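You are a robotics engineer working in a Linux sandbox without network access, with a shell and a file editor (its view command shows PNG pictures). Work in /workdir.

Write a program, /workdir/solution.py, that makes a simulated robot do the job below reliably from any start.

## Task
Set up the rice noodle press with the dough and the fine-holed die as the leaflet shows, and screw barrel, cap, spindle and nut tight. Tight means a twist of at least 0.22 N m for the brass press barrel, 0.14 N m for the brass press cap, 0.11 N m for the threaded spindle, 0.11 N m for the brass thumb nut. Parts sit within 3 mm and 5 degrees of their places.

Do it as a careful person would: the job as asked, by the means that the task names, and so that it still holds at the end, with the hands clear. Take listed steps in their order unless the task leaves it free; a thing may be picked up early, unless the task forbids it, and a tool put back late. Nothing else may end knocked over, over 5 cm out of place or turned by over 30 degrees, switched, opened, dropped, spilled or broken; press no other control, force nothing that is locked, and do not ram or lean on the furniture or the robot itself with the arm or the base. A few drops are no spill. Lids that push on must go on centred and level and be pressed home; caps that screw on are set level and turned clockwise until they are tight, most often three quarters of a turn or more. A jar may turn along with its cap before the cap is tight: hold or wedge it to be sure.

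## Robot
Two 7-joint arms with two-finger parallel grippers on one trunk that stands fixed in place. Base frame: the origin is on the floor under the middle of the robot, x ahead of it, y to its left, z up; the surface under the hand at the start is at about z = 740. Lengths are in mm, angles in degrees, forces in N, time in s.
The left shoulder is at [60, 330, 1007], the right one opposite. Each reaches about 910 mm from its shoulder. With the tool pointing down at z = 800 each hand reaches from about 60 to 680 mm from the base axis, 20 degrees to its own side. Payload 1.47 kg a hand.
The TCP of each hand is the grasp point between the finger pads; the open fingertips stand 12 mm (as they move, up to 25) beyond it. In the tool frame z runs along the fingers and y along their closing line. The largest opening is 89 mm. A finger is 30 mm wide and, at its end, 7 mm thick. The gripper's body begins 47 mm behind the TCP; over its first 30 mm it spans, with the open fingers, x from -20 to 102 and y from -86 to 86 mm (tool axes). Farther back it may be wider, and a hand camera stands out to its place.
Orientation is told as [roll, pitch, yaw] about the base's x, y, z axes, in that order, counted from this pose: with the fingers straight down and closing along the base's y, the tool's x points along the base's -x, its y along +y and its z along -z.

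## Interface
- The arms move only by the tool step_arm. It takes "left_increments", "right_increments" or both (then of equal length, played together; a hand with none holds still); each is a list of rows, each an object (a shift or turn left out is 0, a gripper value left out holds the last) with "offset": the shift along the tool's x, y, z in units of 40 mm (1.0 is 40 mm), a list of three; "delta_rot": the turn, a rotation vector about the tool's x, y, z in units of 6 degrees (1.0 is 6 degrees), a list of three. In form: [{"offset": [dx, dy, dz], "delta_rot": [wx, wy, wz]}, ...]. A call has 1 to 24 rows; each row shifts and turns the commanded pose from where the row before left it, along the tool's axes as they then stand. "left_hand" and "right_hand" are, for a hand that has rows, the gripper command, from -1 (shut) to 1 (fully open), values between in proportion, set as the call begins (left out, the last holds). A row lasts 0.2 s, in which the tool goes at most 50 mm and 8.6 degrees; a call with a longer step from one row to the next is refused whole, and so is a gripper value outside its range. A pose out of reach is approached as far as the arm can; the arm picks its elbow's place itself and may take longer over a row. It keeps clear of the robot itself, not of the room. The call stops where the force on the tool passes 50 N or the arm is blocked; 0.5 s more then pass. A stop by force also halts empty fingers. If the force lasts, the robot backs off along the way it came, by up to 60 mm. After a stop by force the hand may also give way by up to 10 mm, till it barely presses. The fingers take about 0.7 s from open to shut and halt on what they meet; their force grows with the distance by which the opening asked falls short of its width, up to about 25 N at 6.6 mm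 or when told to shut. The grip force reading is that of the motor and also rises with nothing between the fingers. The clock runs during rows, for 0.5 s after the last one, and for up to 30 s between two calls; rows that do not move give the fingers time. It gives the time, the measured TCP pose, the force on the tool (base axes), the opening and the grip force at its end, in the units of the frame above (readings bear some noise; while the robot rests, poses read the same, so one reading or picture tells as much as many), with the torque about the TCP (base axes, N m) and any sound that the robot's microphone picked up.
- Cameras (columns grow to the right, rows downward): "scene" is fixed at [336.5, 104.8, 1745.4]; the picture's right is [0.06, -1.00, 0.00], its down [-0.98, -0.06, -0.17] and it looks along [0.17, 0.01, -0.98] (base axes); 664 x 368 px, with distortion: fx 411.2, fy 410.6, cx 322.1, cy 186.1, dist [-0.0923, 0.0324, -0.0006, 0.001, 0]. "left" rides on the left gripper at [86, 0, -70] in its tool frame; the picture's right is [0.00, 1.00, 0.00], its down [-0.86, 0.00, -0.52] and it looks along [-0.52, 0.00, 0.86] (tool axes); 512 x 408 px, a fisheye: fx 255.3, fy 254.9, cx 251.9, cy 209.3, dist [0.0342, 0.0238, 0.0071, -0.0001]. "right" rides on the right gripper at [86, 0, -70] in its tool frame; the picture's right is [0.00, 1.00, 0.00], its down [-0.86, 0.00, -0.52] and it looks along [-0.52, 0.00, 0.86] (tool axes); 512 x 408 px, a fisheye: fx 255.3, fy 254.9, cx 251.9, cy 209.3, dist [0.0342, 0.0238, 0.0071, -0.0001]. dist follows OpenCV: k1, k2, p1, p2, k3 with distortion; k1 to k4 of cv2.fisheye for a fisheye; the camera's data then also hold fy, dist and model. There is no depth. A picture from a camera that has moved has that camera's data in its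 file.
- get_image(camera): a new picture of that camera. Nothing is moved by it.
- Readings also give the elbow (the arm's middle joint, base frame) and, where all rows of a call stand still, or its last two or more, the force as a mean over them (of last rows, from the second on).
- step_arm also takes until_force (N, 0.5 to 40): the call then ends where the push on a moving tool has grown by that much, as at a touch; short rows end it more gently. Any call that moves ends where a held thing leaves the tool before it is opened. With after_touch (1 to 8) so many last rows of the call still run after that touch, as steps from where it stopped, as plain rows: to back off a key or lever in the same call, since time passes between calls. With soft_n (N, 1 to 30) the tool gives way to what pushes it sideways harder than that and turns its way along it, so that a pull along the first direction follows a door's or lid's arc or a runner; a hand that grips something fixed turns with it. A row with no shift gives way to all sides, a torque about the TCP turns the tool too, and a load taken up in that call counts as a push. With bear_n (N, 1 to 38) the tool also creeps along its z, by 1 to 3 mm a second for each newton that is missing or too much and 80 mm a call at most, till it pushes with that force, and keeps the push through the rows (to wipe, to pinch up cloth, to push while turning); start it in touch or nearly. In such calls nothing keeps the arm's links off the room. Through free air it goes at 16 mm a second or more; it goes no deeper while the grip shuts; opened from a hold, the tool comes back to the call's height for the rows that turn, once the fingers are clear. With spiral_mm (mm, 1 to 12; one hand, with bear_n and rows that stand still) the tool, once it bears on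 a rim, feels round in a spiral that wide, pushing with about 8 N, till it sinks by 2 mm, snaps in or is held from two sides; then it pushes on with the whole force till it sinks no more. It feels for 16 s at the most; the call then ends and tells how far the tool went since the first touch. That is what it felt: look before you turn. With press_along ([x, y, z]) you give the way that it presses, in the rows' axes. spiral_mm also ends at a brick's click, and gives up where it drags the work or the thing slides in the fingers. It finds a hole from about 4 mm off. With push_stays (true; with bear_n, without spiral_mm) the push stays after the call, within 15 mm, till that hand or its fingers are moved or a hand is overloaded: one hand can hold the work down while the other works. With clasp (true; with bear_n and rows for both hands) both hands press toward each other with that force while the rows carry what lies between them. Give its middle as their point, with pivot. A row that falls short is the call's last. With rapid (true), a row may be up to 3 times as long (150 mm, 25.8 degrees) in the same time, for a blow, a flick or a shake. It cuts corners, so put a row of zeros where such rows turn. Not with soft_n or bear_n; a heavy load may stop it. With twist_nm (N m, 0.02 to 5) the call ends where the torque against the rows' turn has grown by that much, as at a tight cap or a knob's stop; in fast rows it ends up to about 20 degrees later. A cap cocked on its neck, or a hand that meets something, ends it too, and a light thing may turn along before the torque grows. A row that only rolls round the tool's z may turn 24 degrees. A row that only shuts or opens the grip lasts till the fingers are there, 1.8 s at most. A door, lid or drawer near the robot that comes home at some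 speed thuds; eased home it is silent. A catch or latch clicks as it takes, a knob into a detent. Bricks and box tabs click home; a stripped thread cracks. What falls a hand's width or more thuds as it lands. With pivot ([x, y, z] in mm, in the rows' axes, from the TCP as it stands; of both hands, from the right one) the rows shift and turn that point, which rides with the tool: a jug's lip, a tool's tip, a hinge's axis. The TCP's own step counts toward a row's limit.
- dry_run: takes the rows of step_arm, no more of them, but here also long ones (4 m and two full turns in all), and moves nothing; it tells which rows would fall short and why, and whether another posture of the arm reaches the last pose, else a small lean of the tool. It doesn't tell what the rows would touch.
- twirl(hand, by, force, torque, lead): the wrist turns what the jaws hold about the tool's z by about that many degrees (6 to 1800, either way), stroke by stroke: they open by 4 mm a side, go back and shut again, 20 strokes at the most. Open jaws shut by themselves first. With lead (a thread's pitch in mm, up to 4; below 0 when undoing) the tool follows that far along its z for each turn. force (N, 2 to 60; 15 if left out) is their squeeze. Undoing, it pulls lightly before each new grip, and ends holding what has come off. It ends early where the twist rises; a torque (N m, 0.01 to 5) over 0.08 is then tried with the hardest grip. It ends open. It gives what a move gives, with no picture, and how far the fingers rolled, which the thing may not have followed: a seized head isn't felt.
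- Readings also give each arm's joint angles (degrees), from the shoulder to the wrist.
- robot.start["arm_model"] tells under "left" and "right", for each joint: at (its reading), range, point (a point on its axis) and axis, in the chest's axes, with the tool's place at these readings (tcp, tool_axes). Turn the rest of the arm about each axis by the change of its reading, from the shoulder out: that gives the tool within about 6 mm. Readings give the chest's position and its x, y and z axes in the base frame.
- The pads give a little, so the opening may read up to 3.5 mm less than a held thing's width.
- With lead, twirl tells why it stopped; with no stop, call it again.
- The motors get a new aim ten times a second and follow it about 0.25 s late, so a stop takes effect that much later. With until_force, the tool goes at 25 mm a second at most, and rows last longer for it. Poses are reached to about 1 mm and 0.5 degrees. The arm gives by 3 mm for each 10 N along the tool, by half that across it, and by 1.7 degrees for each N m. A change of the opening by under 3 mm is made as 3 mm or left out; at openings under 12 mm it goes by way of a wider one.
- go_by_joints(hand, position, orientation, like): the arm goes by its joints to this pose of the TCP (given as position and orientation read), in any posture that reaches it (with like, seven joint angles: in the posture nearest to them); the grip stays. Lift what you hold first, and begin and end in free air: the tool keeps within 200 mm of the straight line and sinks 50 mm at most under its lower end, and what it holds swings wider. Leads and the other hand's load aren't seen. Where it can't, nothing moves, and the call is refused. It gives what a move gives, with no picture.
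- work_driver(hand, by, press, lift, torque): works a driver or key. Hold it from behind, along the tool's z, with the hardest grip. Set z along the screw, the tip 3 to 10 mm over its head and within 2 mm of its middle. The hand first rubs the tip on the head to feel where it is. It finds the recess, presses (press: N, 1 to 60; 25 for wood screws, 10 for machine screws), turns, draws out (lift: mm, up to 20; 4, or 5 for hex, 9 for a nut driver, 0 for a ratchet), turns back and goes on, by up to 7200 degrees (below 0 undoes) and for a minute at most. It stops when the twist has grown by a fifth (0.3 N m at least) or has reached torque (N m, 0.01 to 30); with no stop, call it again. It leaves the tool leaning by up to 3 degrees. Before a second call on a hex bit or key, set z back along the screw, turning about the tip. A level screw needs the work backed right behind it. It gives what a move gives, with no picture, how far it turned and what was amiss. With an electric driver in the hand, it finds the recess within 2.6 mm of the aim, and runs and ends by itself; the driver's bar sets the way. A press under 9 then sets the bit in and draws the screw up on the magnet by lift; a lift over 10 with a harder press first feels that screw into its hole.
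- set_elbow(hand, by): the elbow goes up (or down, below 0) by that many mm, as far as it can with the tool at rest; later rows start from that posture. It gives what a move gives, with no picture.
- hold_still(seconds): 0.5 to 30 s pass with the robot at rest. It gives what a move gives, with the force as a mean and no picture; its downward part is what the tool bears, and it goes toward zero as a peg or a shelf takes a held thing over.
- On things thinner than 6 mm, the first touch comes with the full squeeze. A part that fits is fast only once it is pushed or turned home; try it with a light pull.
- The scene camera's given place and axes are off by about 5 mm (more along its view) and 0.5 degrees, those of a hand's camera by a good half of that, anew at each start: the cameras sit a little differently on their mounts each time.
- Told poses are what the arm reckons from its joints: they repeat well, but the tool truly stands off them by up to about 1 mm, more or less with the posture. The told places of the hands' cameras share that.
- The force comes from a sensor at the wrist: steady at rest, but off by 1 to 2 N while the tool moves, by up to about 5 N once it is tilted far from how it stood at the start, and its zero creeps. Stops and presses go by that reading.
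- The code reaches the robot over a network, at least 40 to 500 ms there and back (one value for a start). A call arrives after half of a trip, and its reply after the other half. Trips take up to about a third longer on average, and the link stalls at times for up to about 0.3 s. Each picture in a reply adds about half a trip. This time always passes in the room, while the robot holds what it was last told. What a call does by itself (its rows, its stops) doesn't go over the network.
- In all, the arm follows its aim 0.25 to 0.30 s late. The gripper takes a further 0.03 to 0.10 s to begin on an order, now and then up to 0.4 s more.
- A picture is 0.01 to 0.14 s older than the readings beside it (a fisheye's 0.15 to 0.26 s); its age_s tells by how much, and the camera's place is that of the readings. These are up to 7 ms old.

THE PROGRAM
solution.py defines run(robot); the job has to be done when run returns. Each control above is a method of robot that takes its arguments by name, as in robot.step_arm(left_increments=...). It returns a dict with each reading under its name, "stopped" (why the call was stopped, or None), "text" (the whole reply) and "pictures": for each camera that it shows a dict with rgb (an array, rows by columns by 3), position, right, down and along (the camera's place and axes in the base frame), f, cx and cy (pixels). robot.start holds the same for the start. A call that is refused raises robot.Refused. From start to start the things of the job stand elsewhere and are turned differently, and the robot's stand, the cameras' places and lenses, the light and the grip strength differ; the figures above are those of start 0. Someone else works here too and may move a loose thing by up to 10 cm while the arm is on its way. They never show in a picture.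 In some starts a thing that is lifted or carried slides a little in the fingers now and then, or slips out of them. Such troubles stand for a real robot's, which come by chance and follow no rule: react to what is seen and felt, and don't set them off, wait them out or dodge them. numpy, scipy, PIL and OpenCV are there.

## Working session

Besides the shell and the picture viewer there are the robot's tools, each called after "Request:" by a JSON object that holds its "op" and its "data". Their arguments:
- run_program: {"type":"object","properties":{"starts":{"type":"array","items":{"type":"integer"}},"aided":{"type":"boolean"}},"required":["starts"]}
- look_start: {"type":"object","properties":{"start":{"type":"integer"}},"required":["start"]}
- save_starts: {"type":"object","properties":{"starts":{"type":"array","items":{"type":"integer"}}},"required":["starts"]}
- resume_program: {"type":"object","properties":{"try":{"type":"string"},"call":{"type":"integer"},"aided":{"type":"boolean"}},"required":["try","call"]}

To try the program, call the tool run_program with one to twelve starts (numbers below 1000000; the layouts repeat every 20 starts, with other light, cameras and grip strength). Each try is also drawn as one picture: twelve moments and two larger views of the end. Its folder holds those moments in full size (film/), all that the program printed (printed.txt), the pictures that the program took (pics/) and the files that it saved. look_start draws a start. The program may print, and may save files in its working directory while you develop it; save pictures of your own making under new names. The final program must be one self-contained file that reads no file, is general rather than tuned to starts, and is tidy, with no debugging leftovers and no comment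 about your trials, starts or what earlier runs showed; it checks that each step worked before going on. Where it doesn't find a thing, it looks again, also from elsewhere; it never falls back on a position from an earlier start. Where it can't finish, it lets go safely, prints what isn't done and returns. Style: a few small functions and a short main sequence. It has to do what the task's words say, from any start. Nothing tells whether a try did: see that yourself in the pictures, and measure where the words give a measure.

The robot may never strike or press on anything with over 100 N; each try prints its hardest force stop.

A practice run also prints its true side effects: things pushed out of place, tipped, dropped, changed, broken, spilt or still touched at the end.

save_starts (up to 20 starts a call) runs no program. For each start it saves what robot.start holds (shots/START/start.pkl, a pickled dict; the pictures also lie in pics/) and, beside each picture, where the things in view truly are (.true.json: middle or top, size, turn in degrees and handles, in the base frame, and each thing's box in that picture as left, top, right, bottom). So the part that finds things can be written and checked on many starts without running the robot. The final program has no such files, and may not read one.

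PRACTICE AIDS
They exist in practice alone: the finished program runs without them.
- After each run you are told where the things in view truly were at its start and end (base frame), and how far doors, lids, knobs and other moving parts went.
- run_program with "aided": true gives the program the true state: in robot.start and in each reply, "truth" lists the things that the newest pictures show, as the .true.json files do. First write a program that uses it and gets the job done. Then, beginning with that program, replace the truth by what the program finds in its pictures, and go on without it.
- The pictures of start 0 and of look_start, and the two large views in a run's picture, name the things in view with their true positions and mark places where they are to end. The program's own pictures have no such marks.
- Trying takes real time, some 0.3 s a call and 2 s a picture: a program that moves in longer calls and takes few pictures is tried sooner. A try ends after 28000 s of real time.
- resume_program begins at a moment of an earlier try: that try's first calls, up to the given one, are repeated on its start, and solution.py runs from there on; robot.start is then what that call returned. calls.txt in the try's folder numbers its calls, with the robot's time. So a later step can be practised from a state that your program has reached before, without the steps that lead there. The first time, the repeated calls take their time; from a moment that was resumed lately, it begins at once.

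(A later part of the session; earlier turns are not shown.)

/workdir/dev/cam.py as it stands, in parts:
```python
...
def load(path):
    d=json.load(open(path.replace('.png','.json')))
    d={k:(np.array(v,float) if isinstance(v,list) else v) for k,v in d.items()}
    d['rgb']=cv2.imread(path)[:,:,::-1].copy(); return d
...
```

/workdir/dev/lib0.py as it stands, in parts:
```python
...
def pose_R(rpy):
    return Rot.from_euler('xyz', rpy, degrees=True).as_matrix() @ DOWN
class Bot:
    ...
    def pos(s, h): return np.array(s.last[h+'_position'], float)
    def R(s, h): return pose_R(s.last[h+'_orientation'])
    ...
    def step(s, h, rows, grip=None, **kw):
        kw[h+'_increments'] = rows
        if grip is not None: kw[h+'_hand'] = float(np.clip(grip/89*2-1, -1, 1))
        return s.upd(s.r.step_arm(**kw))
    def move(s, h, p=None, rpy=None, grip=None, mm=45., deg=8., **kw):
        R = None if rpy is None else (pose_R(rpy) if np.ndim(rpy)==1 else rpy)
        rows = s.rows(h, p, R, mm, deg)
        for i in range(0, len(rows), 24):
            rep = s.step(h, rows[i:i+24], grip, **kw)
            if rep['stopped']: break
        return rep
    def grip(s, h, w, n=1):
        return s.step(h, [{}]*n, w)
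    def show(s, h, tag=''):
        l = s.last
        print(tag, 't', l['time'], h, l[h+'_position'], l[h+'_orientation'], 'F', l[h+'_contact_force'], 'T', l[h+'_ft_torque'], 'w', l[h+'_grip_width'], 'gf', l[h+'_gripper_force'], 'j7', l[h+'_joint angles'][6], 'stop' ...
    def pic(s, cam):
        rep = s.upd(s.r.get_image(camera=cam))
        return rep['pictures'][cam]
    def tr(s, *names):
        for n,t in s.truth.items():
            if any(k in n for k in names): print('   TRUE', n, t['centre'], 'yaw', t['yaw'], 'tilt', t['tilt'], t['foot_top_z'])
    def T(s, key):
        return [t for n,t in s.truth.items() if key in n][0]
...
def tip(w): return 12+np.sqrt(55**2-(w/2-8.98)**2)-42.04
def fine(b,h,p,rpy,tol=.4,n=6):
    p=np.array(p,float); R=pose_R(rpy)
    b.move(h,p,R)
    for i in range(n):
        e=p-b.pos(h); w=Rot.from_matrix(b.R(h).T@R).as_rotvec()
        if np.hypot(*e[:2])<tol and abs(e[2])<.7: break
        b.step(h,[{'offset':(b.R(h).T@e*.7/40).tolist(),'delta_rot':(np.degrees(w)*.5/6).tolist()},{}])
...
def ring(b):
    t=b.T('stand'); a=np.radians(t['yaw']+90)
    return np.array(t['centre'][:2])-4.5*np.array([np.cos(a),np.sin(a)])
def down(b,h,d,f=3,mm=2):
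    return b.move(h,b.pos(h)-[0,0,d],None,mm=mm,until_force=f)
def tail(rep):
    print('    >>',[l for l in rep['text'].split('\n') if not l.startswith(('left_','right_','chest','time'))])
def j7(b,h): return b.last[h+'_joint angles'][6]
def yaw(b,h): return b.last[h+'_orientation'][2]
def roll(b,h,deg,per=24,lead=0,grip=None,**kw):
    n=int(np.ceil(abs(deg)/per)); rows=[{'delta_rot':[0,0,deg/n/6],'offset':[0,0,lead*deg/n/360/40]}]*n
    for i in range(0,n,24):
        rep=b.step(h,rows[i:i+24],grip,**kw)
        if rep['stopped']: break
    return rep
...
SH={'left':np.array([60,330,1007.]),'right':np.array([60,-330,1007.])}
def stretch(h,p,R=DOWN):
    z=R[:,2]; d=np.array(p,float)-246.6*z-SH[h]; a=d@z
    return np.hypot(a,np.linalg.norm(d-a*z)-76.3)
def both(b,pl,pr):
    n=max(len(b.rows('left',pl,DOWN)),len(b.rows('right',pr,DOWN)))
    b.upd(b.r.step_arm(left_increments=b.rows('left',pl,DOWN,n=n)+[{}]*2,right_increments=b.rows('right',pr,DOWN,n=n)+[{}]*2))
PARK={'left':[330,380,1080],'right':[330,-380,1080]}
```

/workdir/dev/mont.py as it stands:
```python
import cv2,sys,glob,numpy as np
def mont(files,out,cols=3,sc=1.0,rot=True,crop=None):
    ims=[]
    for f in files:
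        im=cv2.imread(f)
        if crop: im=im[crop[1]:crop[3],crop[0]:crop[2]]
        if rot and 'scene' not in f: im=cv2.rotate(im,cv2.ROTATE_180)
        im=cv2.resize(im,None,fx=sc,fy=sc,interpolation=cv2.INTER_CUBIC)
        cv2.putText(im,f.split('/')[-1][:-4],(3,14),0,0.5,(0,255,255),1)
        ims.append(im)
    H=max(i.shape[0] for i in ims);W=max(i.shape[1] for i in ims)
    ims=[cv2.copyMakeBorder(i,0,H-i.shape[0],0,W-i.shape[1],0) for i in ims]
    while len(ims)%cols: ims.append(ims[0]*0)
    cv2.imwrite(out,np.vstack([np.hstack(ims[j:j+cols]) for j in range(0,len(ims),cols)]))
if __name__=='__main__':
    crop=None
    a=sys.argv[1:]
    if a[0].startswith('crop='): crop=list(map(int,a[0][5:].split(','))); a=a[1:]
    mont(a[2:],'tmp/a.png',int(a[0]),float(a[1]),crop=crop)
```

Request:
{"op": "run_program", "data": {"starts": [1,5,10,18], "aided": true}}

```text
start 1: the program ran to its end; ended at 62 s after 52 calls; force stops 0; side effects: none; picture: runs/009_start1/film.png
truly, at the start (base frame, mm): three-legged press stand middle [530.0, 16.0, 787.0], turned -90.0 degrees; fine-holed die middle [327.0, 115.0, 763.0], turned 95.0 degrees; rice dough roll middle [474.0, 167.0, 771.0], turned 112.0 degrees; steel piston middle [665.0, -63.0, 755.0], turned 158.0 degrees; press crank middle [447.0, -124.0, 765.0], turned 89.0 degrees; brass press barrel middle [609.0, 198.0, 785.0], turned 23.0 degrees; brass press cap middle [544.0, -125.0, 757.0], turned 15.0 degrees; threaded spindle middle [340.0, -45.0, 796.0], turned 95.0 degrees; brass thumb nut middle [683.0, 96.0, 747.0], turned 32.0 degrees; tiffin fork middle [406.0, 318.0, 811.0], turned -90.0 degrees; tiffin spoon middle [342.0, 318.0, 811.0], turned -90.0 degrees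; small steel saucer middle [474.0, 167.0, 745.0], turned 112.0 degrees; star die middle [320.0, 197.0, 763.0], turned 95.0 degrees; folded blue t-shirt middle [389.0, -387.0, 771.0], turned -89.0 degrees; tiffin carrier lid middle [524.0, 310.0, 754.0], turned 90.0 degrees; wooden cutlery block middle [374.0, 320.0, 758.0], turned -90.0 degrees
truly, at the end (base frame, mm): three-legged press stand middle [530.0, 16.0, 787.0], turned -90.0 degrees; fine-holed die middle [327.0, 115.0, 763.0], turned 95.0 degrees; rice dough roll middle [474.0, 167.0, 771.0], turned 112.0 degrees; steel piston middle [665.0, -63.0, 755.0], turned 158.0 degrees; press crank middle [447.0, -124.0, 765.0], turned 89.0 degrees; brass press barrel middle [609.0, 198.0, 785.0], turned 23.0 degrees; brass press cap middle [544.0, -125.0, 757.0], turned 15.0 degrees; threaded spindle middle [340.0, -45.0, 796.0], turned 95.0 degrees; brass thumb nut middle [683.0, 96.0, 747.0], turned 32.0 degrees; leaflet middle [826.0, 70.0, 873.0], turned -89.0 degrees; small steel saucer middle [474.0, 167.0, 745.0], turned 112.0 degrees; tiffin carrier lid middle [524.0, 310.0, 754.0], turned 90.0 degrees; folded blue t-shirt middle [389.0, -387.0, 771.0], turned -89.0 degrees; folded blue t-shirt middle [399.0, -382.0, 750.0], turned -91.0 degrees; tiffin fork middle [406.0, 318.0, 811.0], turned -90.0 degrees; wide-holed die middle [334.0, 33.0, 763.0], turned 95.0 degrees

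start 5: the program ran to its end; ended at 62 s after 56 calls; force stops 0; side effects: none; picture: runs/009_start5/film.png
truly, at the start (base frame, mm): three-legged press stand middle [570.0, -63.0, 787.0], turned -83.0 degrees; fine-holed die middle [338.0, 17.0, 763.0], turned 94.0 degrees; rice dough roll middle [468.0, 84.0, 771.0], turned 82.0 degrees; steel piston middle [626.0, -217.0, 755.0], turned -112.0 degrees; press crank middle [404.0, -268.0, 765.0], turned 40.0 degrees; brass press barrel middle [596.0, 65.0, 785.0], turned 178.0 degrees; brass press cap middle [543.0, -233.0, 757.0], turned -72.0 degrees; threaded spindle middle [349.0, -144.0, 796.0], turned 94.0 degrees; brass thumb nut middle [446.0, -39.0, 747.0], turned 61.0 degrees; tiffin fork middle [406.0, 218.0, 811.0], turned -90.0 degrees; tiffin spoon middle [342.0, 218.0, 811.0], turned -90.0 degrees; star die middle [332.0, 99.0, 763.0], turned 94.0 degrees; small steel saucer middle [468.0, 84.0, 745.0], turned 82.0 degrees; wooden cutlery block middle [374.0, 220.0, 758.0], turned -90.0 degrees; wide-holed die middle [343.0, -65.0, 763.0], turned 94.0 degrees; wooden die board middle [340.0, -19.0, 758.0], turned -86.0 degrees
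truly, at the end (base frame, mm): three-legged press stand middle [570.0, -63.0, 787.0], turned -83.0 degrees; fine-holed die middle [338.0, 17.0, 763.0], turned 94.0 degrees; rice dough roll middle [468.0, 84.0, 771.0], turned 82.0 degrees; steel piston middle [626.0, -217.0, 755.0], turned -112.0 degrees; press crank middle [404.0, -268.0, 765.0], turned 40.0 degrees; brass press barrel middle [596.0, 65.0, 785.0], turned 178.0 degrees; brass press cap middle [543.0, -233.0, 757.0], turned -72.0 degrees; threaded spindle middle [349.0, -144.0, 796.0], turned 94.0 degrees; brass thumb nut middle [446.0, -39.0, 747.0], turned 61.0 degrees; wide-holed die middle [343.0, -65.0, 763.0], turned 94.0 degrees; wooden die board middle [340.0, -19.0, 758.0], turned -86.0 degrees; small steel saucer middle [468.0, 84.0, 745.0], turned 82.0 degrees; star die middle [332.0, 99.0, 763.0], turned 94.0 degrees; tiffin fork middle [406.0, 218.0, 811.0], turned -90.0 degrees; tiffin spoon middle [342.0, 218.0, 811.0], turned -90.0 degrees; tiffin carrier lid middle [524.0, 210.0, 754.0], turned 90.0 degrees

start 10: the program ran to its end; ended at 53 s after 44 calls; force stops 0; side effects: none; picture: runs/009_start10/film.png
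truly, at the start (base frame, mm): three-legged press stand middle [638.0, -25.0, 787.0], turned -90.0 degrees; fine-holed die middle [425.0, 44.0, 763.0], turned 89.0 degrees; rice dough roll middle [612.0, 130.0, 771.0], turned 99.0 degrees; steel piston middle [700.0, -180.0, 755.0], turned 29.0 degrees; press crank middle [506.0, -244.0, 765.0], turned 58.0 degrees; brass press barrel middle [716.0, 151.0, 785.0], turned 60.0 degrees; brass press cap middle [607.0, -152.0, 757.0], turned -67.0 degrees; threaded spindle middle [421.0, -117.0, 796.0], turned 89.0 degrees; brass thumb nut middle [751.0, -52.0, 747.0], turned -99.0 degrees; tiffin spoon middle [442.0, 268.0, 811.0], turned -90.0 degrees; tiffin fork middle [506.0, 268.0, 811.0], turned -90.0 degrees; star die middle [426.0, 126.0, 763.0], turned 89.0 degrees; folded blue t-shirt middle [489.0, -436.0, 771.0], turned -89.0 degrees; wide-holed die middle [423.0, -38.0, 763.0], turned 89.0 degrees; folded blue t-shirt middle [499.0, -432.0, 750.0], turned -91.0 degrees; wooden cutlery block middle [474.0, 270.0, 758.0], turned -90.0 degrees
truly, at the end (base frame, mm): three-legged press stand middle [638.0, -25.0, 787.0], turned -90.0 degrees; fine-holed die middle [425.0, 44.0, 763.0], turned 89.0 degrees; rice dough roll middle [612.0, 130.0, 771.0], turned 99.0 degrees; steel piston middle [700.0, -180.0, 755.0], turned 29.0 degrees; press crank middle [506.0, -244.0, 765.0], turned 58.0 degrees; brass press barrel middle [716.0, 151.0, 785.0], turned 60.0 degrees; brass press cap middle [607.0, -152.0, 757.0], turned -67.0 degrees; threaded spindle middle [421.0, -117.0, 796.0], turned 89.0 degrees; brass thumb nut middle [751.0, -52.0, 747.0], turned -99.0 degrees; folded blue t-shirt middle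 [489.0, -436.0, 771.0], turned -89.0 degrees; folded blue t-shirt middle [499.0, -432.0, 750.0], turned -91.0 degrees; wide-holed die middle [423.0, -38.0, 763.0], turned 89.0 degrees; wooden die board middle [424.0, 8.0, 758.0], turned -91.0 degrees; tiffin spoon middle [442.0, 268.0, 811.0], turned -90.0 degrees; blue t-shirt middle [734.0, -408.0, 768.0], its own corners (two of the hem, then the upper outer ends) [[671.0, -390.0, 742.0], [700.0, -477.0, 742.0], [730.0, -504.0, 741.0], [690.0, -325.0, 741.0]], the middle of its top edge [834.0, -429.0, 742.0], 20% lying open; tiffin fork middle [506.0, 268.0, 811.0], turned -90.0 degrees

start 18: the program ran to its end; ended at 58 s after 56 calls; force stops 0; side effects: none; picture: runs/009_start18/film.png
truly, at the start (base frame, mm): three-legged press stand middle [566.0, 84.0, 787.0], turned -97.0 degrees; fine-holed die middle [341.0, 133.0, 763.0], turned 90.0 degrees; rice dough roll middle [459.0, 230.0, 771.0], turned 90.0 degrees; steel piston middle [420.0, 95.0, 755.0], turned 13.0 degrees; press crank middle [340.0, -146.0, 765.0], turned 48.0 degrees; brass press barrel middle [615.0, 239.0, 785.0], turned 21.0 degrees; brass press cap middle [531.0, -80.0, 757.0], turned 91.0 degrees; threaded spindle middle [342.0, -28.0, 796.0], turned 90.0 degrees; brass thumb nut middle [278.0, -59.0, 747.0], turned 163.0 degrees; star die middle [341.0, 215.0, 763.0], turned 90.0 degrees; wide-holed die middle [342.0, 51.0, 763.0], turned 90.0 degrees; wooden die board middle [342.0, 97.0, 758.0], turned -90.0 degrees; tiffin spoon middle [342.0, 368.0, 811.0], turned -90.0 degrees; tiffin fork middle [406.0, 368.0, 811.0], turned -90.0 degrees; small steel saucer middle [459.0, 230.0, 745.0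], turned 90.0 degrees; folded blue t-shirt middle [389.0, -337.0, 771.0], turned -89.0 degrees
truly, at the end (base frame, mm): three-legged press stand middle [508.0, 49.0, 787.0], turned -101.0 degrees; fine-holed die middle [341.0, 133.0, 763.0], turned 90.0 degrees; rice dough roll middle [459.0, 230.0, 771.0], turned 90.0 degrees; steel piston middle [420.0, 95.0, 755.0], turned 13.0 degrees; press crank middle [340.0, -146.0, 765.0], turned 48.0 degrees; brass press barrel middle [615.0, 239.0, 785.0], turned 21.0 degrees; brass press cap middle [531.0, -80.0, 757.0], turned 91.0 degrees; threaded spindle middle [342.0, -28.0, 796.0], turned 90.0 degrees; brass thumb nut middle [278.0, -59.0, 747.0], turned 163.0 degrees; wide-holed die middle [342.0, 51.0, 763.0], turned 90.0 degrees; wooden die board middle [342.0, 97.0, 758.0], turned -90.0 degrees; star die middle [341.0, 215.0, 763.0], turned 90.0 degrees; folded blue t-shirt middle [389.0, -337.0, 771.0], turned -89.0 degrees; folded blue t-shirt middle [399.0, -332.0, 750.0], turned -91.0 degrees; small steel saucer middle [459.0, 230.0, 745.0], turned 90.0 degrees; tiffin spoon middle [342.0, 368.0, 811.0], turned -90.0 degrees
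```

```bash
cd /workdir; ls -lt --time-style=full-iso runs | head; find . -name data.pkl
```

```text
total 44
drwxr-xr-x 4 agent agent 4096 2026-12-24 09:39:17.275141109 +0000 009_start5
drwxr-xr-x 4 agent agent 4096 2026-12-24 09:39:16.851141089 +0000 009_start18
drwxr-xr-x 4 agent agent 4096 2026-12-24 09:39:16.495141072 +0000 009_start1
drwxr-xr-x 4 agent agent 4096 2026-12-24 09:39:06.499140594 +0000 009_start10
drwxr-xr-x 4 agent agent 4096 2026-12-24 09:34:47.419128208 +0000 008_start0
drwxr-xr-x 4 agent agent 4096 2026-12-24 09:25:28.675101497 +0000 007_start0
drwxr-xr-x 4 agent agent 4096 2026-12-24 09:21:24.195089809 +0000 006_start0
drwxr-xr-x 4 agent agent 4096 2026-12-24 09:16:09.923074785 +0000 005_start0
drwxr-xr-x 4 agent agent 4096 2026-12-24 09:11:46.595062196 +0000 004_start0
./runs/009_start18/data.pkl
./runs/009_start1/data.pkl
./runs/009_start5/data.pkl
./runs/009_start10/data.pkl
```

```bash
cd /workdir; python3 -c "
import pickle
for d in pickle.load(open('runs/009_start18/data.pkl','rb')): print(d['tag'],d['hand'],d['tcp'],d['truth']['three-legged press stand']['centre'])
" | head -9; python3 dev/mont.py 4 0.85 $(ls runs/009_start10/pics/*.png | tail -n +4)
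```

```text
survey left [ 429.8  170.3 1000.2] [566.0, 84.0, 787.0]
survey right [ 430.2 -150.2 1000.2] [566.0, 84.0, 787.0]
survey left [620.2 169.9 979.9] [566.0, 84.0, 787.0]
survey right [ 620.2 -150.2  980.1] [566.0, 84.0, 787.0]
cal left [561.7  84.1 930.2] [566.0, 84.0, 787.0]
cal left [561.6  85.1 859.7] [508.0, 49.0, 787.0]
cal left [561.6  84.8 860. ] [508.0, 49.0, 787.0]
cal left [561.8  83.5 859.3] [508.0, 49.0, 787.0]
cal left [561.2  85.1 930.6] [508.0, 49.0, 787.0]
```

View /workdir/tmp/a.png

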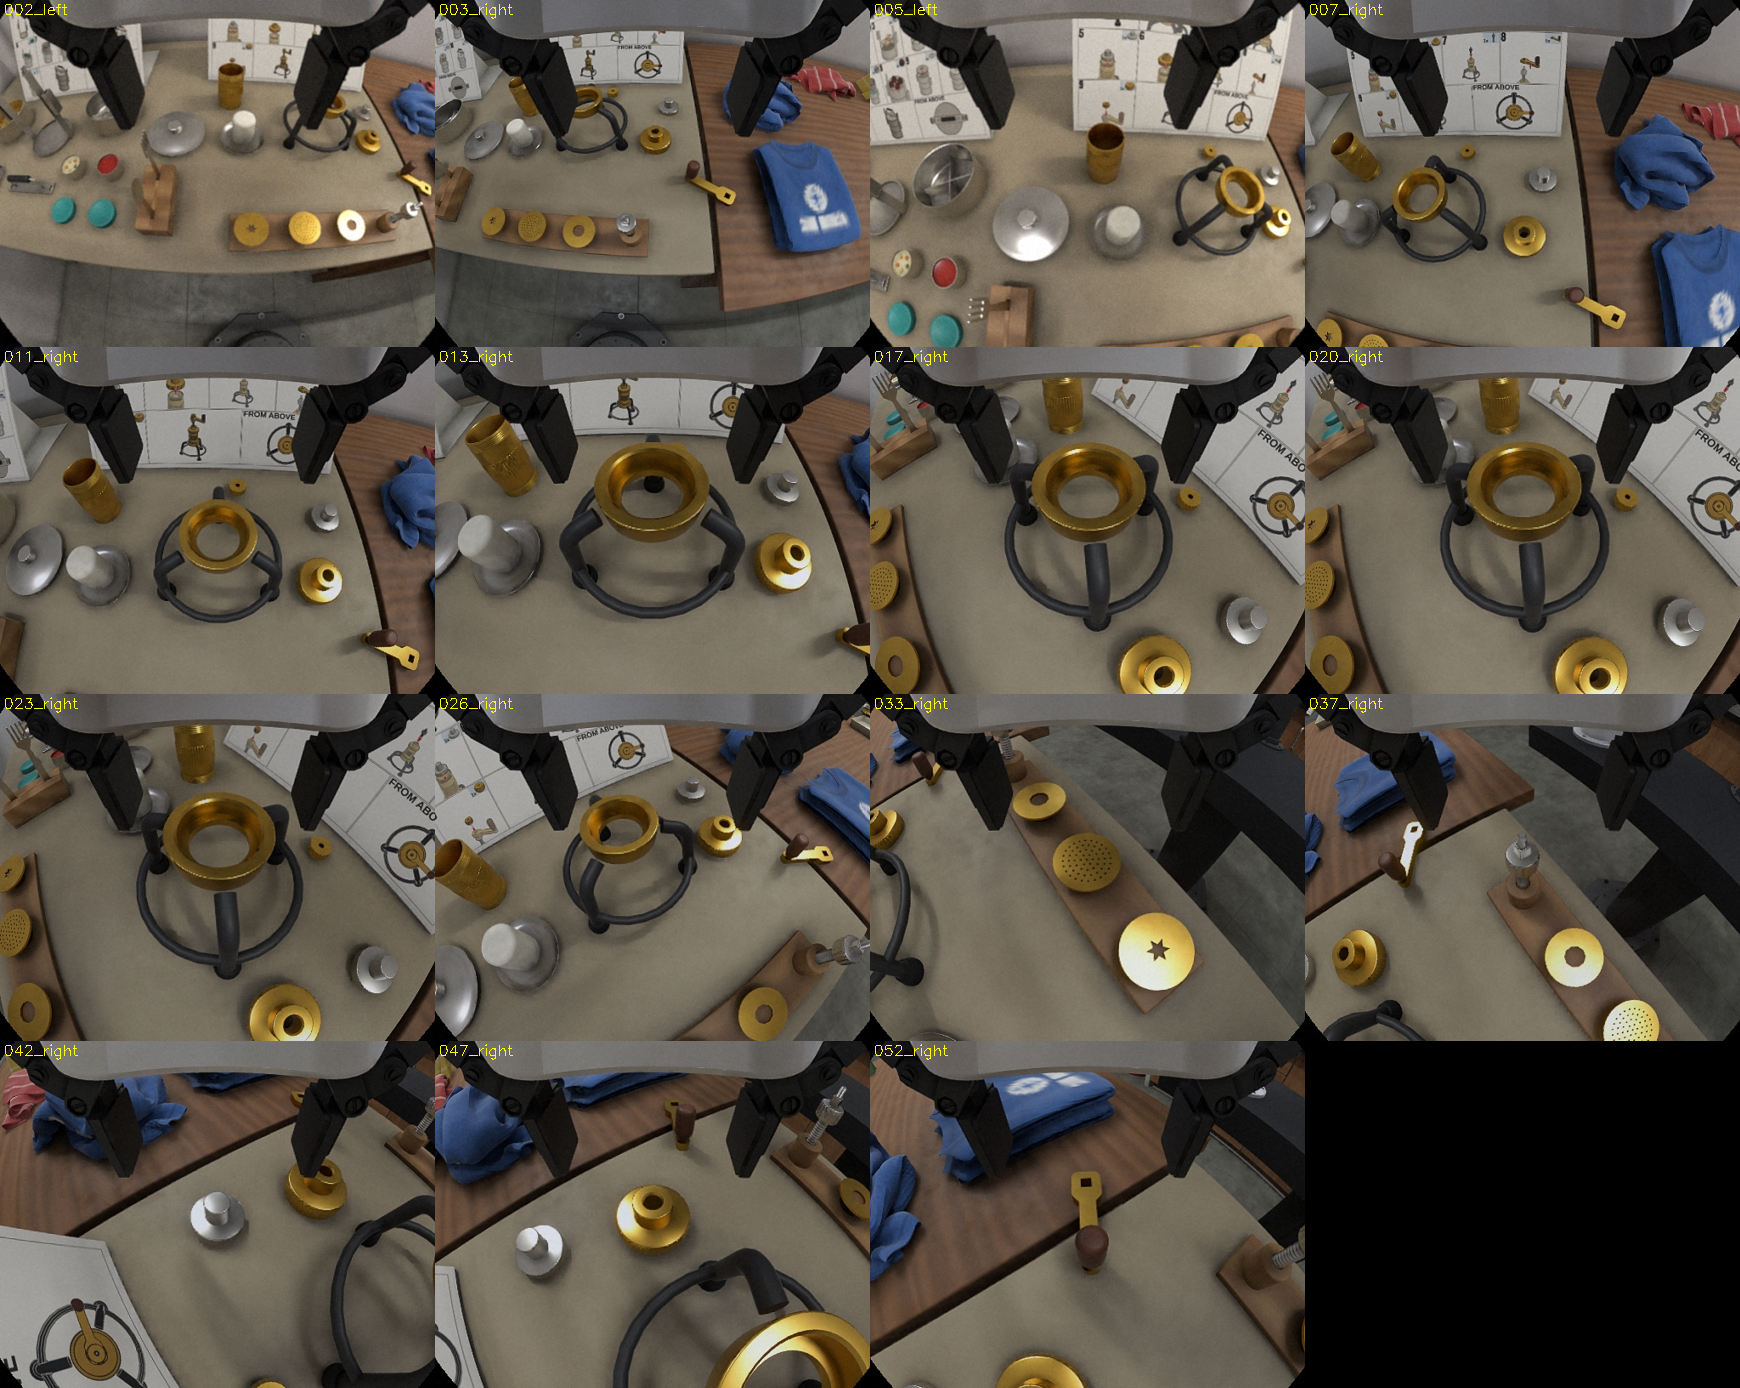

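```bash
cd /workdir; python3 -c "
import pickle,numpy as np
for s in (10,1,5):
  for d in pickle.load(open(f'runs/009_start{s}/data.pkl','rb'))[4:11]: print(s,d['tag'],d['hand'],d['tcp'],np.degrees(np.arctan2(-d['R'][1,0],-d['R'][0,0])).round())
"; sed -n 7,26p runs/009_start10/calls.txt | tr '\n' ';'
cat dev/lib0.py > solution.py; cat >> solution.py <<'EOF'
def run(robot):
    b = Bot(robot); h='right'
    def sh(t):
        print(t,b.pos(h),yaw(b,h),b.last[h+'_joint angles'],b.last[h+'_elbow'],round(stretch(h,b.pos(h))),b.last['stopped']); tail(b.last)
    sh('start'); c=b.pos(h)*[1,1,0]
    for i in range(3): roll(b,h,-90); sh('roll')
    for z in (930,1000,1040):
        b.move(h,c+[0,0,z],None); sh('up')
    for i in range(3): roll(b,h,90); sh('roll')
EOF
```

```text
10 cal right [633.1 -24.6 930.4] 0.0
10 cal right [634.3 -25.2 859.7] 0.0
10 cal right [632.8 -24.5 860.5] 54.0
10 cal right [632.8 -24.7 859.5] 55.0
10 cal right [632.7 -24.5 862.8] 55.0
10 cal right [582.9 -25.9 899.6] -35.0
10 fine right [424.9  44.7 830.1] -126.0
1 cal left [525.5  16.7 931.2] -0.0
1 cal left [525.8  16.  859.2] -0.0
1 cal left [525.5  16.  859.3] 90.0
1 cal left [525.   15.3 860. ] 180.0
1 cal left [526.3  16.8 929.9] 180.0
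1 cal left [475.9  16.5 900.6] 90.0
1 fine left [327.6 115.  830.2] 0.0
5 cal right [565.9 -63.9 929.8] -0.0
5 cal right [564.8 -63.6 859.9] -0.0
5 cal right [565.6 -63.4 859.9] 64.0
5 cal right [565.6 -63.4 859.9] 64.0
5 cal right [563.9 -62.9 930.5] 64.0
5 cal right [515.6 -63.6 900.6] -26.0
5 fine right [337.3  17.5 829.9] -116.0
7 8.1 s step_arm;8 10.1 s step_arm;9 10.4 s get_image;10 12.1 s step_arm;11 12.4 s get_image;12 15.2 s step_arm;13 16.6 s step_arm;14 16.9 s get_image;15 18.0 s step_arm;16 19.5 s step_arm;17 19.9 s get_image;18 21.0 s step_arm;19 21.2 s get_image;20 23.1 s step_arm;21 24.8 s step_arm;22 25.0 s get_image;23 27.0 s step_arm;24 28.6 s step_arm;25 30.4 s step_arm;26 32.1 s step_arm;
```

Request:
{"op": "resume_program", "data": {"try": "009_start10", "call": 10}}

```text
start 10: the program ran to its end; ended at 25 s after 9 calls; force stops 0; side effects: none; picture: runs/010_start10/film.png
truly, at the start (base frame, mm): three-legged press stand middle [638.0, -25.0, 787.0], turned -90.0 degrees; fine-holed die middle [425.0, 44.0, 763.0], turned 89.0 degrees; rice dough roll middle [612.0, 130.0, 771.0], turned 99.0 degrees; steel piston middle [700.0, -180.0, 755.0], turned 29.0 degrees; press crank middle [506.0, -244.0, 765.0], turned 58.0 degrees; brass press barrel middle [716.0, 151.0, 785.0], turned 60.0 degrees; brass press cap middle [607.0, -152.0, 757.0], turned -67.0 degrees; threaded spindle middle [421.0, -117.0, 796.0], turned 89.0 degrees; brass thumb nut middle [751.0, -52.0, 747.0], turned -99.0 degrees; tiffin spoon middle [442.0, 268.0, 811.0], turned -90.0 degrees; tiffin fork middle [506.0, 268.0, 811.0], turned -90.0 degrees; star die middle [426.0, 126.0, 763.0], turned 89.0 degrees; folded blue t-shirt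 middle [489.0, -436.0, 771.0], turned -89.0 degrees; wide-holed die middle [423.0, -38.0, 763.0], turned 89.0 degrees; folded blue t-shirt middle [499.0, -432.0, 750.0], turned -91.0 degrees; wooden cutlery block middle [474.0, 270.0, 758.0], turned -90.0 degrees
truly, at the end (base frame, mm): three-legged press stand middle [638.0, -25.0, 787.0], turned -90.0 degrees; fine-holed die middle [425.0, 44.0, 763.0], turned 89.0 degrees; rice dough roll middle [612.0, 130.0, 771.0], turned 99.0 degrees; steel piston middle [700.0, -180.0, 755.0], turned 29.0 degrees; press crank middle [506.0, -244.0, 765.0], turned 58.0 degrees; brass press barrel middle [716.0, 151.0, 785.0], turned 60.0 degrees; brass press cap middle [607.0, -152.0, 757.0], turned -67.0 degrees; threaded spindle middle [421.0, -117.0, 796.0], turned 89.0 degrees; brass thumb nut middle [751.0, -52.0, 747.0], turned -99.0 degrees; small steel saucer middle [612.0, 130.0, 745.0], turned 99.0 degrees; wide-holed die middle [423.0, -38.0, 763.0], turned 89.0 degrees; wooden die board middle [424.0, 8.0, 758.0], turned -91.0 degrees; leaflet middle [892.0, -9.0, 873.0], turned -91.0 degrees; star die middle [426.0, 126.0, 763.0], turned 89.0 degrees; tiffin spoon middle [442.0, 268.0, 811.0], turned -90.0 degrees; tiffin carrier lid middle [624.0, 260.0, 754.0], turned 90.0 degrees
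 [353.1, -342.0, 1061.0] 583 None
    >> ['right hand out of reach, approached as far as the arm can: row 3 (row 3: joint 7 at its end (1 is at the shoulder); short by 0.0 mm and 14.0 degrees)', "right joints allow a turn about the tool's z of: [350.0, 0.0]"]
roll [634.8 -25.2 859.8] 54.3 [-11.9, 85.0, 99.6, 70.4, -88.5, 100.4, -175.4] [356.1, -340.0, 1041.1] 583 None
    >> ['right hand out of reach, approached as far as the arm can: row 1 (row 1: joint 7 at its end (1 is at the shoulder); short by 0.0 mm and 22.0 degrees)', "right joints allow a turn about the tool's z of: [350.0, 0.0]"]
roll [634.8 -25.2 860. ] 54.3 [-11.9, 85.0, 99.5, 70.3, -88.4, 100.4, -175.4] [356.0, -339.0, 1040.9] 583 None
    >> ['right hand out of reach, approached as far as the arm can: row 1 (row 1: joint 7 at its end (1 is at the shoulder); short by 0.0 mm and 23.0 degrees)', "right joints allow a turn about the tool's z of: [350.0, 0.0]"]
up [634.9 -26.7 873. ] 53.9 [-11.8, 83.7, 99.9, 69.6, -87.4, 101.2, -175.2] [354.9, -337.9, 1047.8] 585 None
    >> ['right hand out of reach, approached as far as the arm can: row 1 (row 1: joint 7 at its end (1 is at the shoulder); short by 22.0 mm and 0.0 degrees)', "right joints allow a turn about the tool's z of: [350.0, 0.0]"]
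up [634.5 -27.8 883.9] 53.8 [-11.6, 82.6, 100.2, 69.0, -86.6, 101.9, -175.4] [354.1, -338.0, 1054.0] 586 None
    >> ['right hand out of reach, approached as far as the arm can: row 1 (row 1: joint 7 at its end (1 is at the shoulder); short by 31.0 mm and 0.0 degrees)', "right joints allow a turn about the tool's z of: [350.0, 0.0]"]
up [635.1 -28.1 893.9] 53.4 [-10.9, 82.8, 102.1, 68.0, -87.7, 103.7, -175.2] [353.7, -334.9, 1054.9] 589 None
    >> ['right hand out of reach, approached as far as the arm can: row 1 (row 1: joint 7 at its end (1 is at the shoulder); short by 30.0 mm and 0.0 degrees)', "right joints allow a turn about the tool's z of: [350.0, 0.0]"]
roll [635.3 -28.3 893.4] -36.9 [-10.8, 82.5, 101.8, 67.5, -87.1, 103.5, -85.2] [353.9, -334.2, 1055.9] 589 None
    >> ["right joints allow a turn about the tool's z of: [260.0, -90.0]"]
roll [635.4 -28.9 894.1] -127.1 [-11.1, 81.5, 100.3, 67.8, -85.7, 102.6, 5.0] [352.9, -335.1, 1060.0] 589 None
    >> ["right joints allow a turn about the tool's z of: [170.0, -180.0]"]
roll [635.2 -28.7 894. ] 143.1 [-11.2, 80.9, 99.5, 67.7, -84.8, 102.1, 94.7] [353.0, -335.1, 1061.9] 588 None
    >> ["right joints allow a turn about the tool's z of: [80.0, -270.0]"]
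```

```bash
cd /workdir; head -8 runs/010_start10/printed.txt
```

```text
start [634.2 -25.2 859.8] 0.2 [51.5, 47.2, -36.2, 74.3, 28.3, 67.4, -166.8] [235.9, -159.0, 1174.9] 582 None
    >> ["right joints allow a turn about the tool's z of: [350.0, -10.0]"]
roll [635.  -25.3 860.2] 53.8 [-12.6, 79.8, 92.5, 70.5, -81.2, 95.4, -175.2] [353.1, -342.0, 1061.0] 583 None
    >> ['right hand out of reach, approached as far as the arm can: row 3 (row 3: joint 7 at its end (1 is at the shoulder); short by 0.0 mm and 14.0 degrees)', "right joints allow a turn about the tool's z of: [350.0, 0.0]"]
roll [634.8 -25.2 859.8] 54.3 [-11.9, 85.0, 99.6, 70.4, -88.5, 100.4, -175.4] [356.1, -340.0, 1041.1] 583 None
    >> ['right hand out of reach, approached as far as the arm can: row 1 (row 1: joint 7 at its end (1 is at the shoulder); short by 0.0 mm and 22.0 degrees)', "right joints allow a turn about the tool's z of: [350.0, 0.0]"]
roll [634.8 -25.2 860. ] 54.3 [-11.9, 85.0, 99.5, 70.3, -88.4, 100.4, -175.4] [356.0, -339.0, 1040.9] 583 None
    >> ['right hand out of reach, approached as far as the arm can: row 1 (row 1: joint 7 at its end (1 is at the shoulder); short by 0.0 mm and 23.0 degrees)', "right joints allow a turn about the tool's z of: [350.0, 0.0]"]
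```

```bash
cd /workdir; cat dev/lib0.py > solution.py; cat >> solution.py <<'EOF'
SG={'left':1,'right':-1}
def run(robot):
    b = Bot(robot); D=[]
    old=b.upd
    def upd(rep):
        x=[l for l in rep['text'].split('\n') if not l.startswith(('left_','right_','chest','time','left joints','right joints','taken','stopped in row'))]
        if x: print('   !!',x)
        return old(rep)
    b.upd=upd
    try: job(b,D)
    finally: pickle.dump(D,open('data.pkl','wb'))
def job(b,D):
    def shot(tag,h):
        p=b.pic(h); D.append(dict(tag=tag,hand=h,pic=p,tcp=b.pos(h),R=b.R(h),w=b.last[h+'_grip_width'],truth=dict(b.truth)))
    u=lambda h: SG[h]*j7(b,h)
    az=lambda h,p: np.degrees(np.arctan2(p[1]-SH[h][1],p[0]-60))
    def go(h,p,uu=None,turn=0,grip=None,still=0):
        p=np.array(p,float); p0=b.pos(h); R0=b.R(h)
        if uu is not None: turn=uu-u(h)+az(h,p)-az(h,p0)
        if abs(turn)>30: roll(b,h,-turn,grip=grip); turn=0
        rows=b.rows(h,p,pose_R([0,0,yaw(b,h)+turn]))+[{}]*still
        b.step(h,rows,grip)
    def hand(p,z):
        c=np.r_[ring(b),z]
        return min(SG,key=lambda h:max(stretch(h,p),stretch(h,c))-(15 if h==cur[0] else 0))
    cur=[None]
    def use(h):
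        if cur[0]!=h:
            o='left' if h=='right' else 'right'
            go(o,PARK[o],-SG[o]*100); cur[0]=h
    def rel(h,k,tag):
        t=b.T(k); print(tag,k,'rel',b.R(h).T@(np.array(t['centre'])-b.pos(h)),'tilt',t['tilt'],t['centre'],t['foot_top_z'],'w',b.last[h+'_grip_width'],'gf',b.last[h+'_gripper_force'],'t',b.last['time'])
    def pull(h,p):
        p=np.array(p,float)
        while stretch(h,p)>638: p[:2]+=(SH[h]-p)[:2]*.005
        return p
    def fetch(k,w,ztip,zc,xy=None,yw=None,cmd=0):
        b.pic('scene'); t=b.T(k); p=np.r_[t['centre'][:2],ztip+tip(w)]
        h=hand(p,zc); use(h); c=np.r_[ring(b),0]
        away=np.degrees(np.arctan2(*(c-p)[1::-1]))
        if k=='crank': away=t['yaw']
        u1=u(h)+away-yaw(b,h)-az(h,p)+az(h,b.pos(h)); u1=(u1+180)%360-180
        if k=='crank' and abs(u1)>150: u1-=180*np.sign(u1)
        u1=np.clip(u1,-150,150)
        go(h,pull(h,[p[0],p[1],max(b.pos(h)[2],890)]),u1,grip=89 if k=='spindle' else None)
        go(h,[p[0],p[1],t['foot_top_z'][1]+50],grip=w+22,still=2); shot('hover '+k,h); t=b.T(k); p[:2]=t['centre'][:2]
        y=yaw(b,h)
        if k=='crank':
            a=np.radians(t['yaw']); p[:2]-=34*np.array([np.cos(a),np.sin(a)]); y+=(t['yaw']-y+90)%180-90
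        if np.hypot(*(p-b.pos(h))[:2])>5: go(h,[p[0],p[1],b.pos(h)[2]],turn=y-yaw(b,h))
        fine(b,h,p,[0,0,y],.6,2); b.grip(h,cmd); shot('gripped '+k,h); rel(h,k,'gripped')
        go(h,b.pos(h)+[0,0,40]); go(h,pull(h,[p[0],p[1],zc]),still=1); shot('lifted '+k,h); rel(h,k,'lifted')
        return h
    def bring(h,k,zc,z,uu=None,y=None):
        c=np.r_[ring(b),0]
        go(h,c+[0,0,zc],np.clip(u(h),-130,130)); 
        if uu: go(h,c+[0,0,zc],uu)
        if y is not None: go(h,c+[0,0,zc],turn=(y-yaw(b,h)+45)%90-45)
        y=yaw(b,h) if y is None else yaw(b,h)+(y-yaw(b,h)+45)%90-45
        b.step(h,[{}]); shot('above '+k,h); rel(h,k,'above'); c=np.r_[ring(b),0]
        t=b.T(k); e=np.array(t['centre'])-b.pos(h)
        if k=='crank': a=np.radians(t['yaw']); e[:2]-=34*np.array([np.cos(a),np.sin(a)])
        ex=b.R(h)[:,0]@e
        if np.linalg.norm(e)>60: raise SystemExit('dropped '+k)
        if abs(ex)>1.2: c=c-ex*b.R(h)[:,0]
        fine(b,h,c+[0,0,z],[0,0,y])
    def screw2(h,w,lead,tq,k):
        p0=b.pos(h); tot=0; b.show(h,'touch '+k)
        for i in range(7):
            a=min(u(h)+150,1020-tot); stop=False
            if a>10: roll(b,h,a,24,bear_n=4); tot+=a; b.show(h,f'stroke {tot:.0f}')
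            if tot>1005:
                seq=[]
                while u(h)>-150:
                    a=12 if not seq or seq[-1]<.5*tq else 4
                    b.step(h,[{'delta_rot':[0,0,a/6]}],bear_n=8); tot+=a; seq.append(b.last[h+'_ft_torque'][2])
                    if seq[-1]>=1.6*tq or len(seq)>20: stop=True; break
                print('  tighten',k,round(tot),seq); b.show(h)
            b.grip(h,w+8)
            if stop: break
            roll(b,h,u(h)-150); fine(b,h,p0-[0,0,lead*tot/360],[0,0,yaw(b,h)],.5,1); b.grip(h,0)
        b.grip(h,89); shot('done '+k,h); b.tr(k,'stand')
    both(b,[430,170,1000],[430,-150,1000]); shot('survey','left'); shot('survey','right')
    both(b,[600,170,980],[600,-170,980]); shot('survey','left'); shot('survey','right')
    c=np.r_[ring(b),0]
    h='left' if c[1]>0 else 'right'; use(h)
    for z,uu in ((930,-120),(860,-120),(860,0),(860,120),(930,120),(930,0)):
        go(h,np.r_[ring(b),z],uu*SG[h],still=2); shot('cal',h)
    def after(h,z,k):
        b.grip(h,89); go(h,np.r_[ring(b),z],still=2); shot('after '+k,h); b.tr(k)
    h=fetch('fine',51,761,885); bring(h,'fine',885,862); down(b,h,8,2,2); b.grip(h,58); after(h,875,'fine')
    h=fetch('barrel',52,790,930); bring(h,'barrel',930,909,150); down(b,h,15,4,3); screw2(h,52,2,.22,'barrel'); after(h,950,'barrel')
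    h=fetch('dough',41,783,990,cmd=35); bring(h,'dough',990,981); down(b,h,981-915-tip(36),2,5); b.show(h); b.grip(h,46); after(h,960,'dough')
    h=fetch('piston',20,757,965); bring(h,'piston',965,958); down(b,h,958-939,2,3); b.show(h); b.grip(h,26); after(h,950,'piston')
    h=fetch('cap',60,743,950); bring(h,'cap',950,940,150); down(b,h,15,3,3); screw2(h,60,3,.14,'cap'); after(h,975,'cap')
    h=fetch('spindle',24,802,1025); bring(h,'spindle',1025,1017,150); down(b,h,20,3,3); screw2(h,24,6,.11,'spindle')
    for uu in (-120,0,120): go(h,np.r_[ring(b),1005],uu,still=2); shot('square',h)
    after(h,1035,'spindle'); y=b.T('spindle')['yaw']
    h=fetch('crank',25,741,1038); bring(h,'crank',1038,1034,y=y); down(b,h,35,3,3); b.show(h,'crank down')
    shot('set crank',h); rel(h,'crank','set')
    if b.T('crank')['foot_top_z'][0]>986:
        b.step(h,[{}]*3,bear_n=5,spiral_mm=2); b.show(h,'spiral')
    b.grip(h,40); shot('done crank',h); b.tr('crank','spindle'); go(h,np.r_[ring(b),1038],still=2); shot('after crank',h)
    go(h,pull(h,np.r_[ring(b),1070]))
    h=fetch('nut',25,743,1075); go(h,pull(h,np.r_[ring(b),1075]),np.clip(u(h),-130,130)); bring(h,'nut',1040,1036,150); down(b,h,20,3,2)
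    shot('set nut',h); rel(h,'nut','set'); screw2(h,25,1.5,.11,'nut')
    go(h,pull(h,np.r_[ring(b),1080]),still=2); shot('end',h)
EOF
sed -i "s/raise SystemExit('dropped '+k)/raise RuntimeError('dropped '+k)/; s/b.grip(h,89); shot('done '+k,h)/b.grip(h,89 if k!='nut' else 40); shot('done '+k,h)/" solution.py; cp solution.py dev/aided1.py
```

```text
(no output)
```

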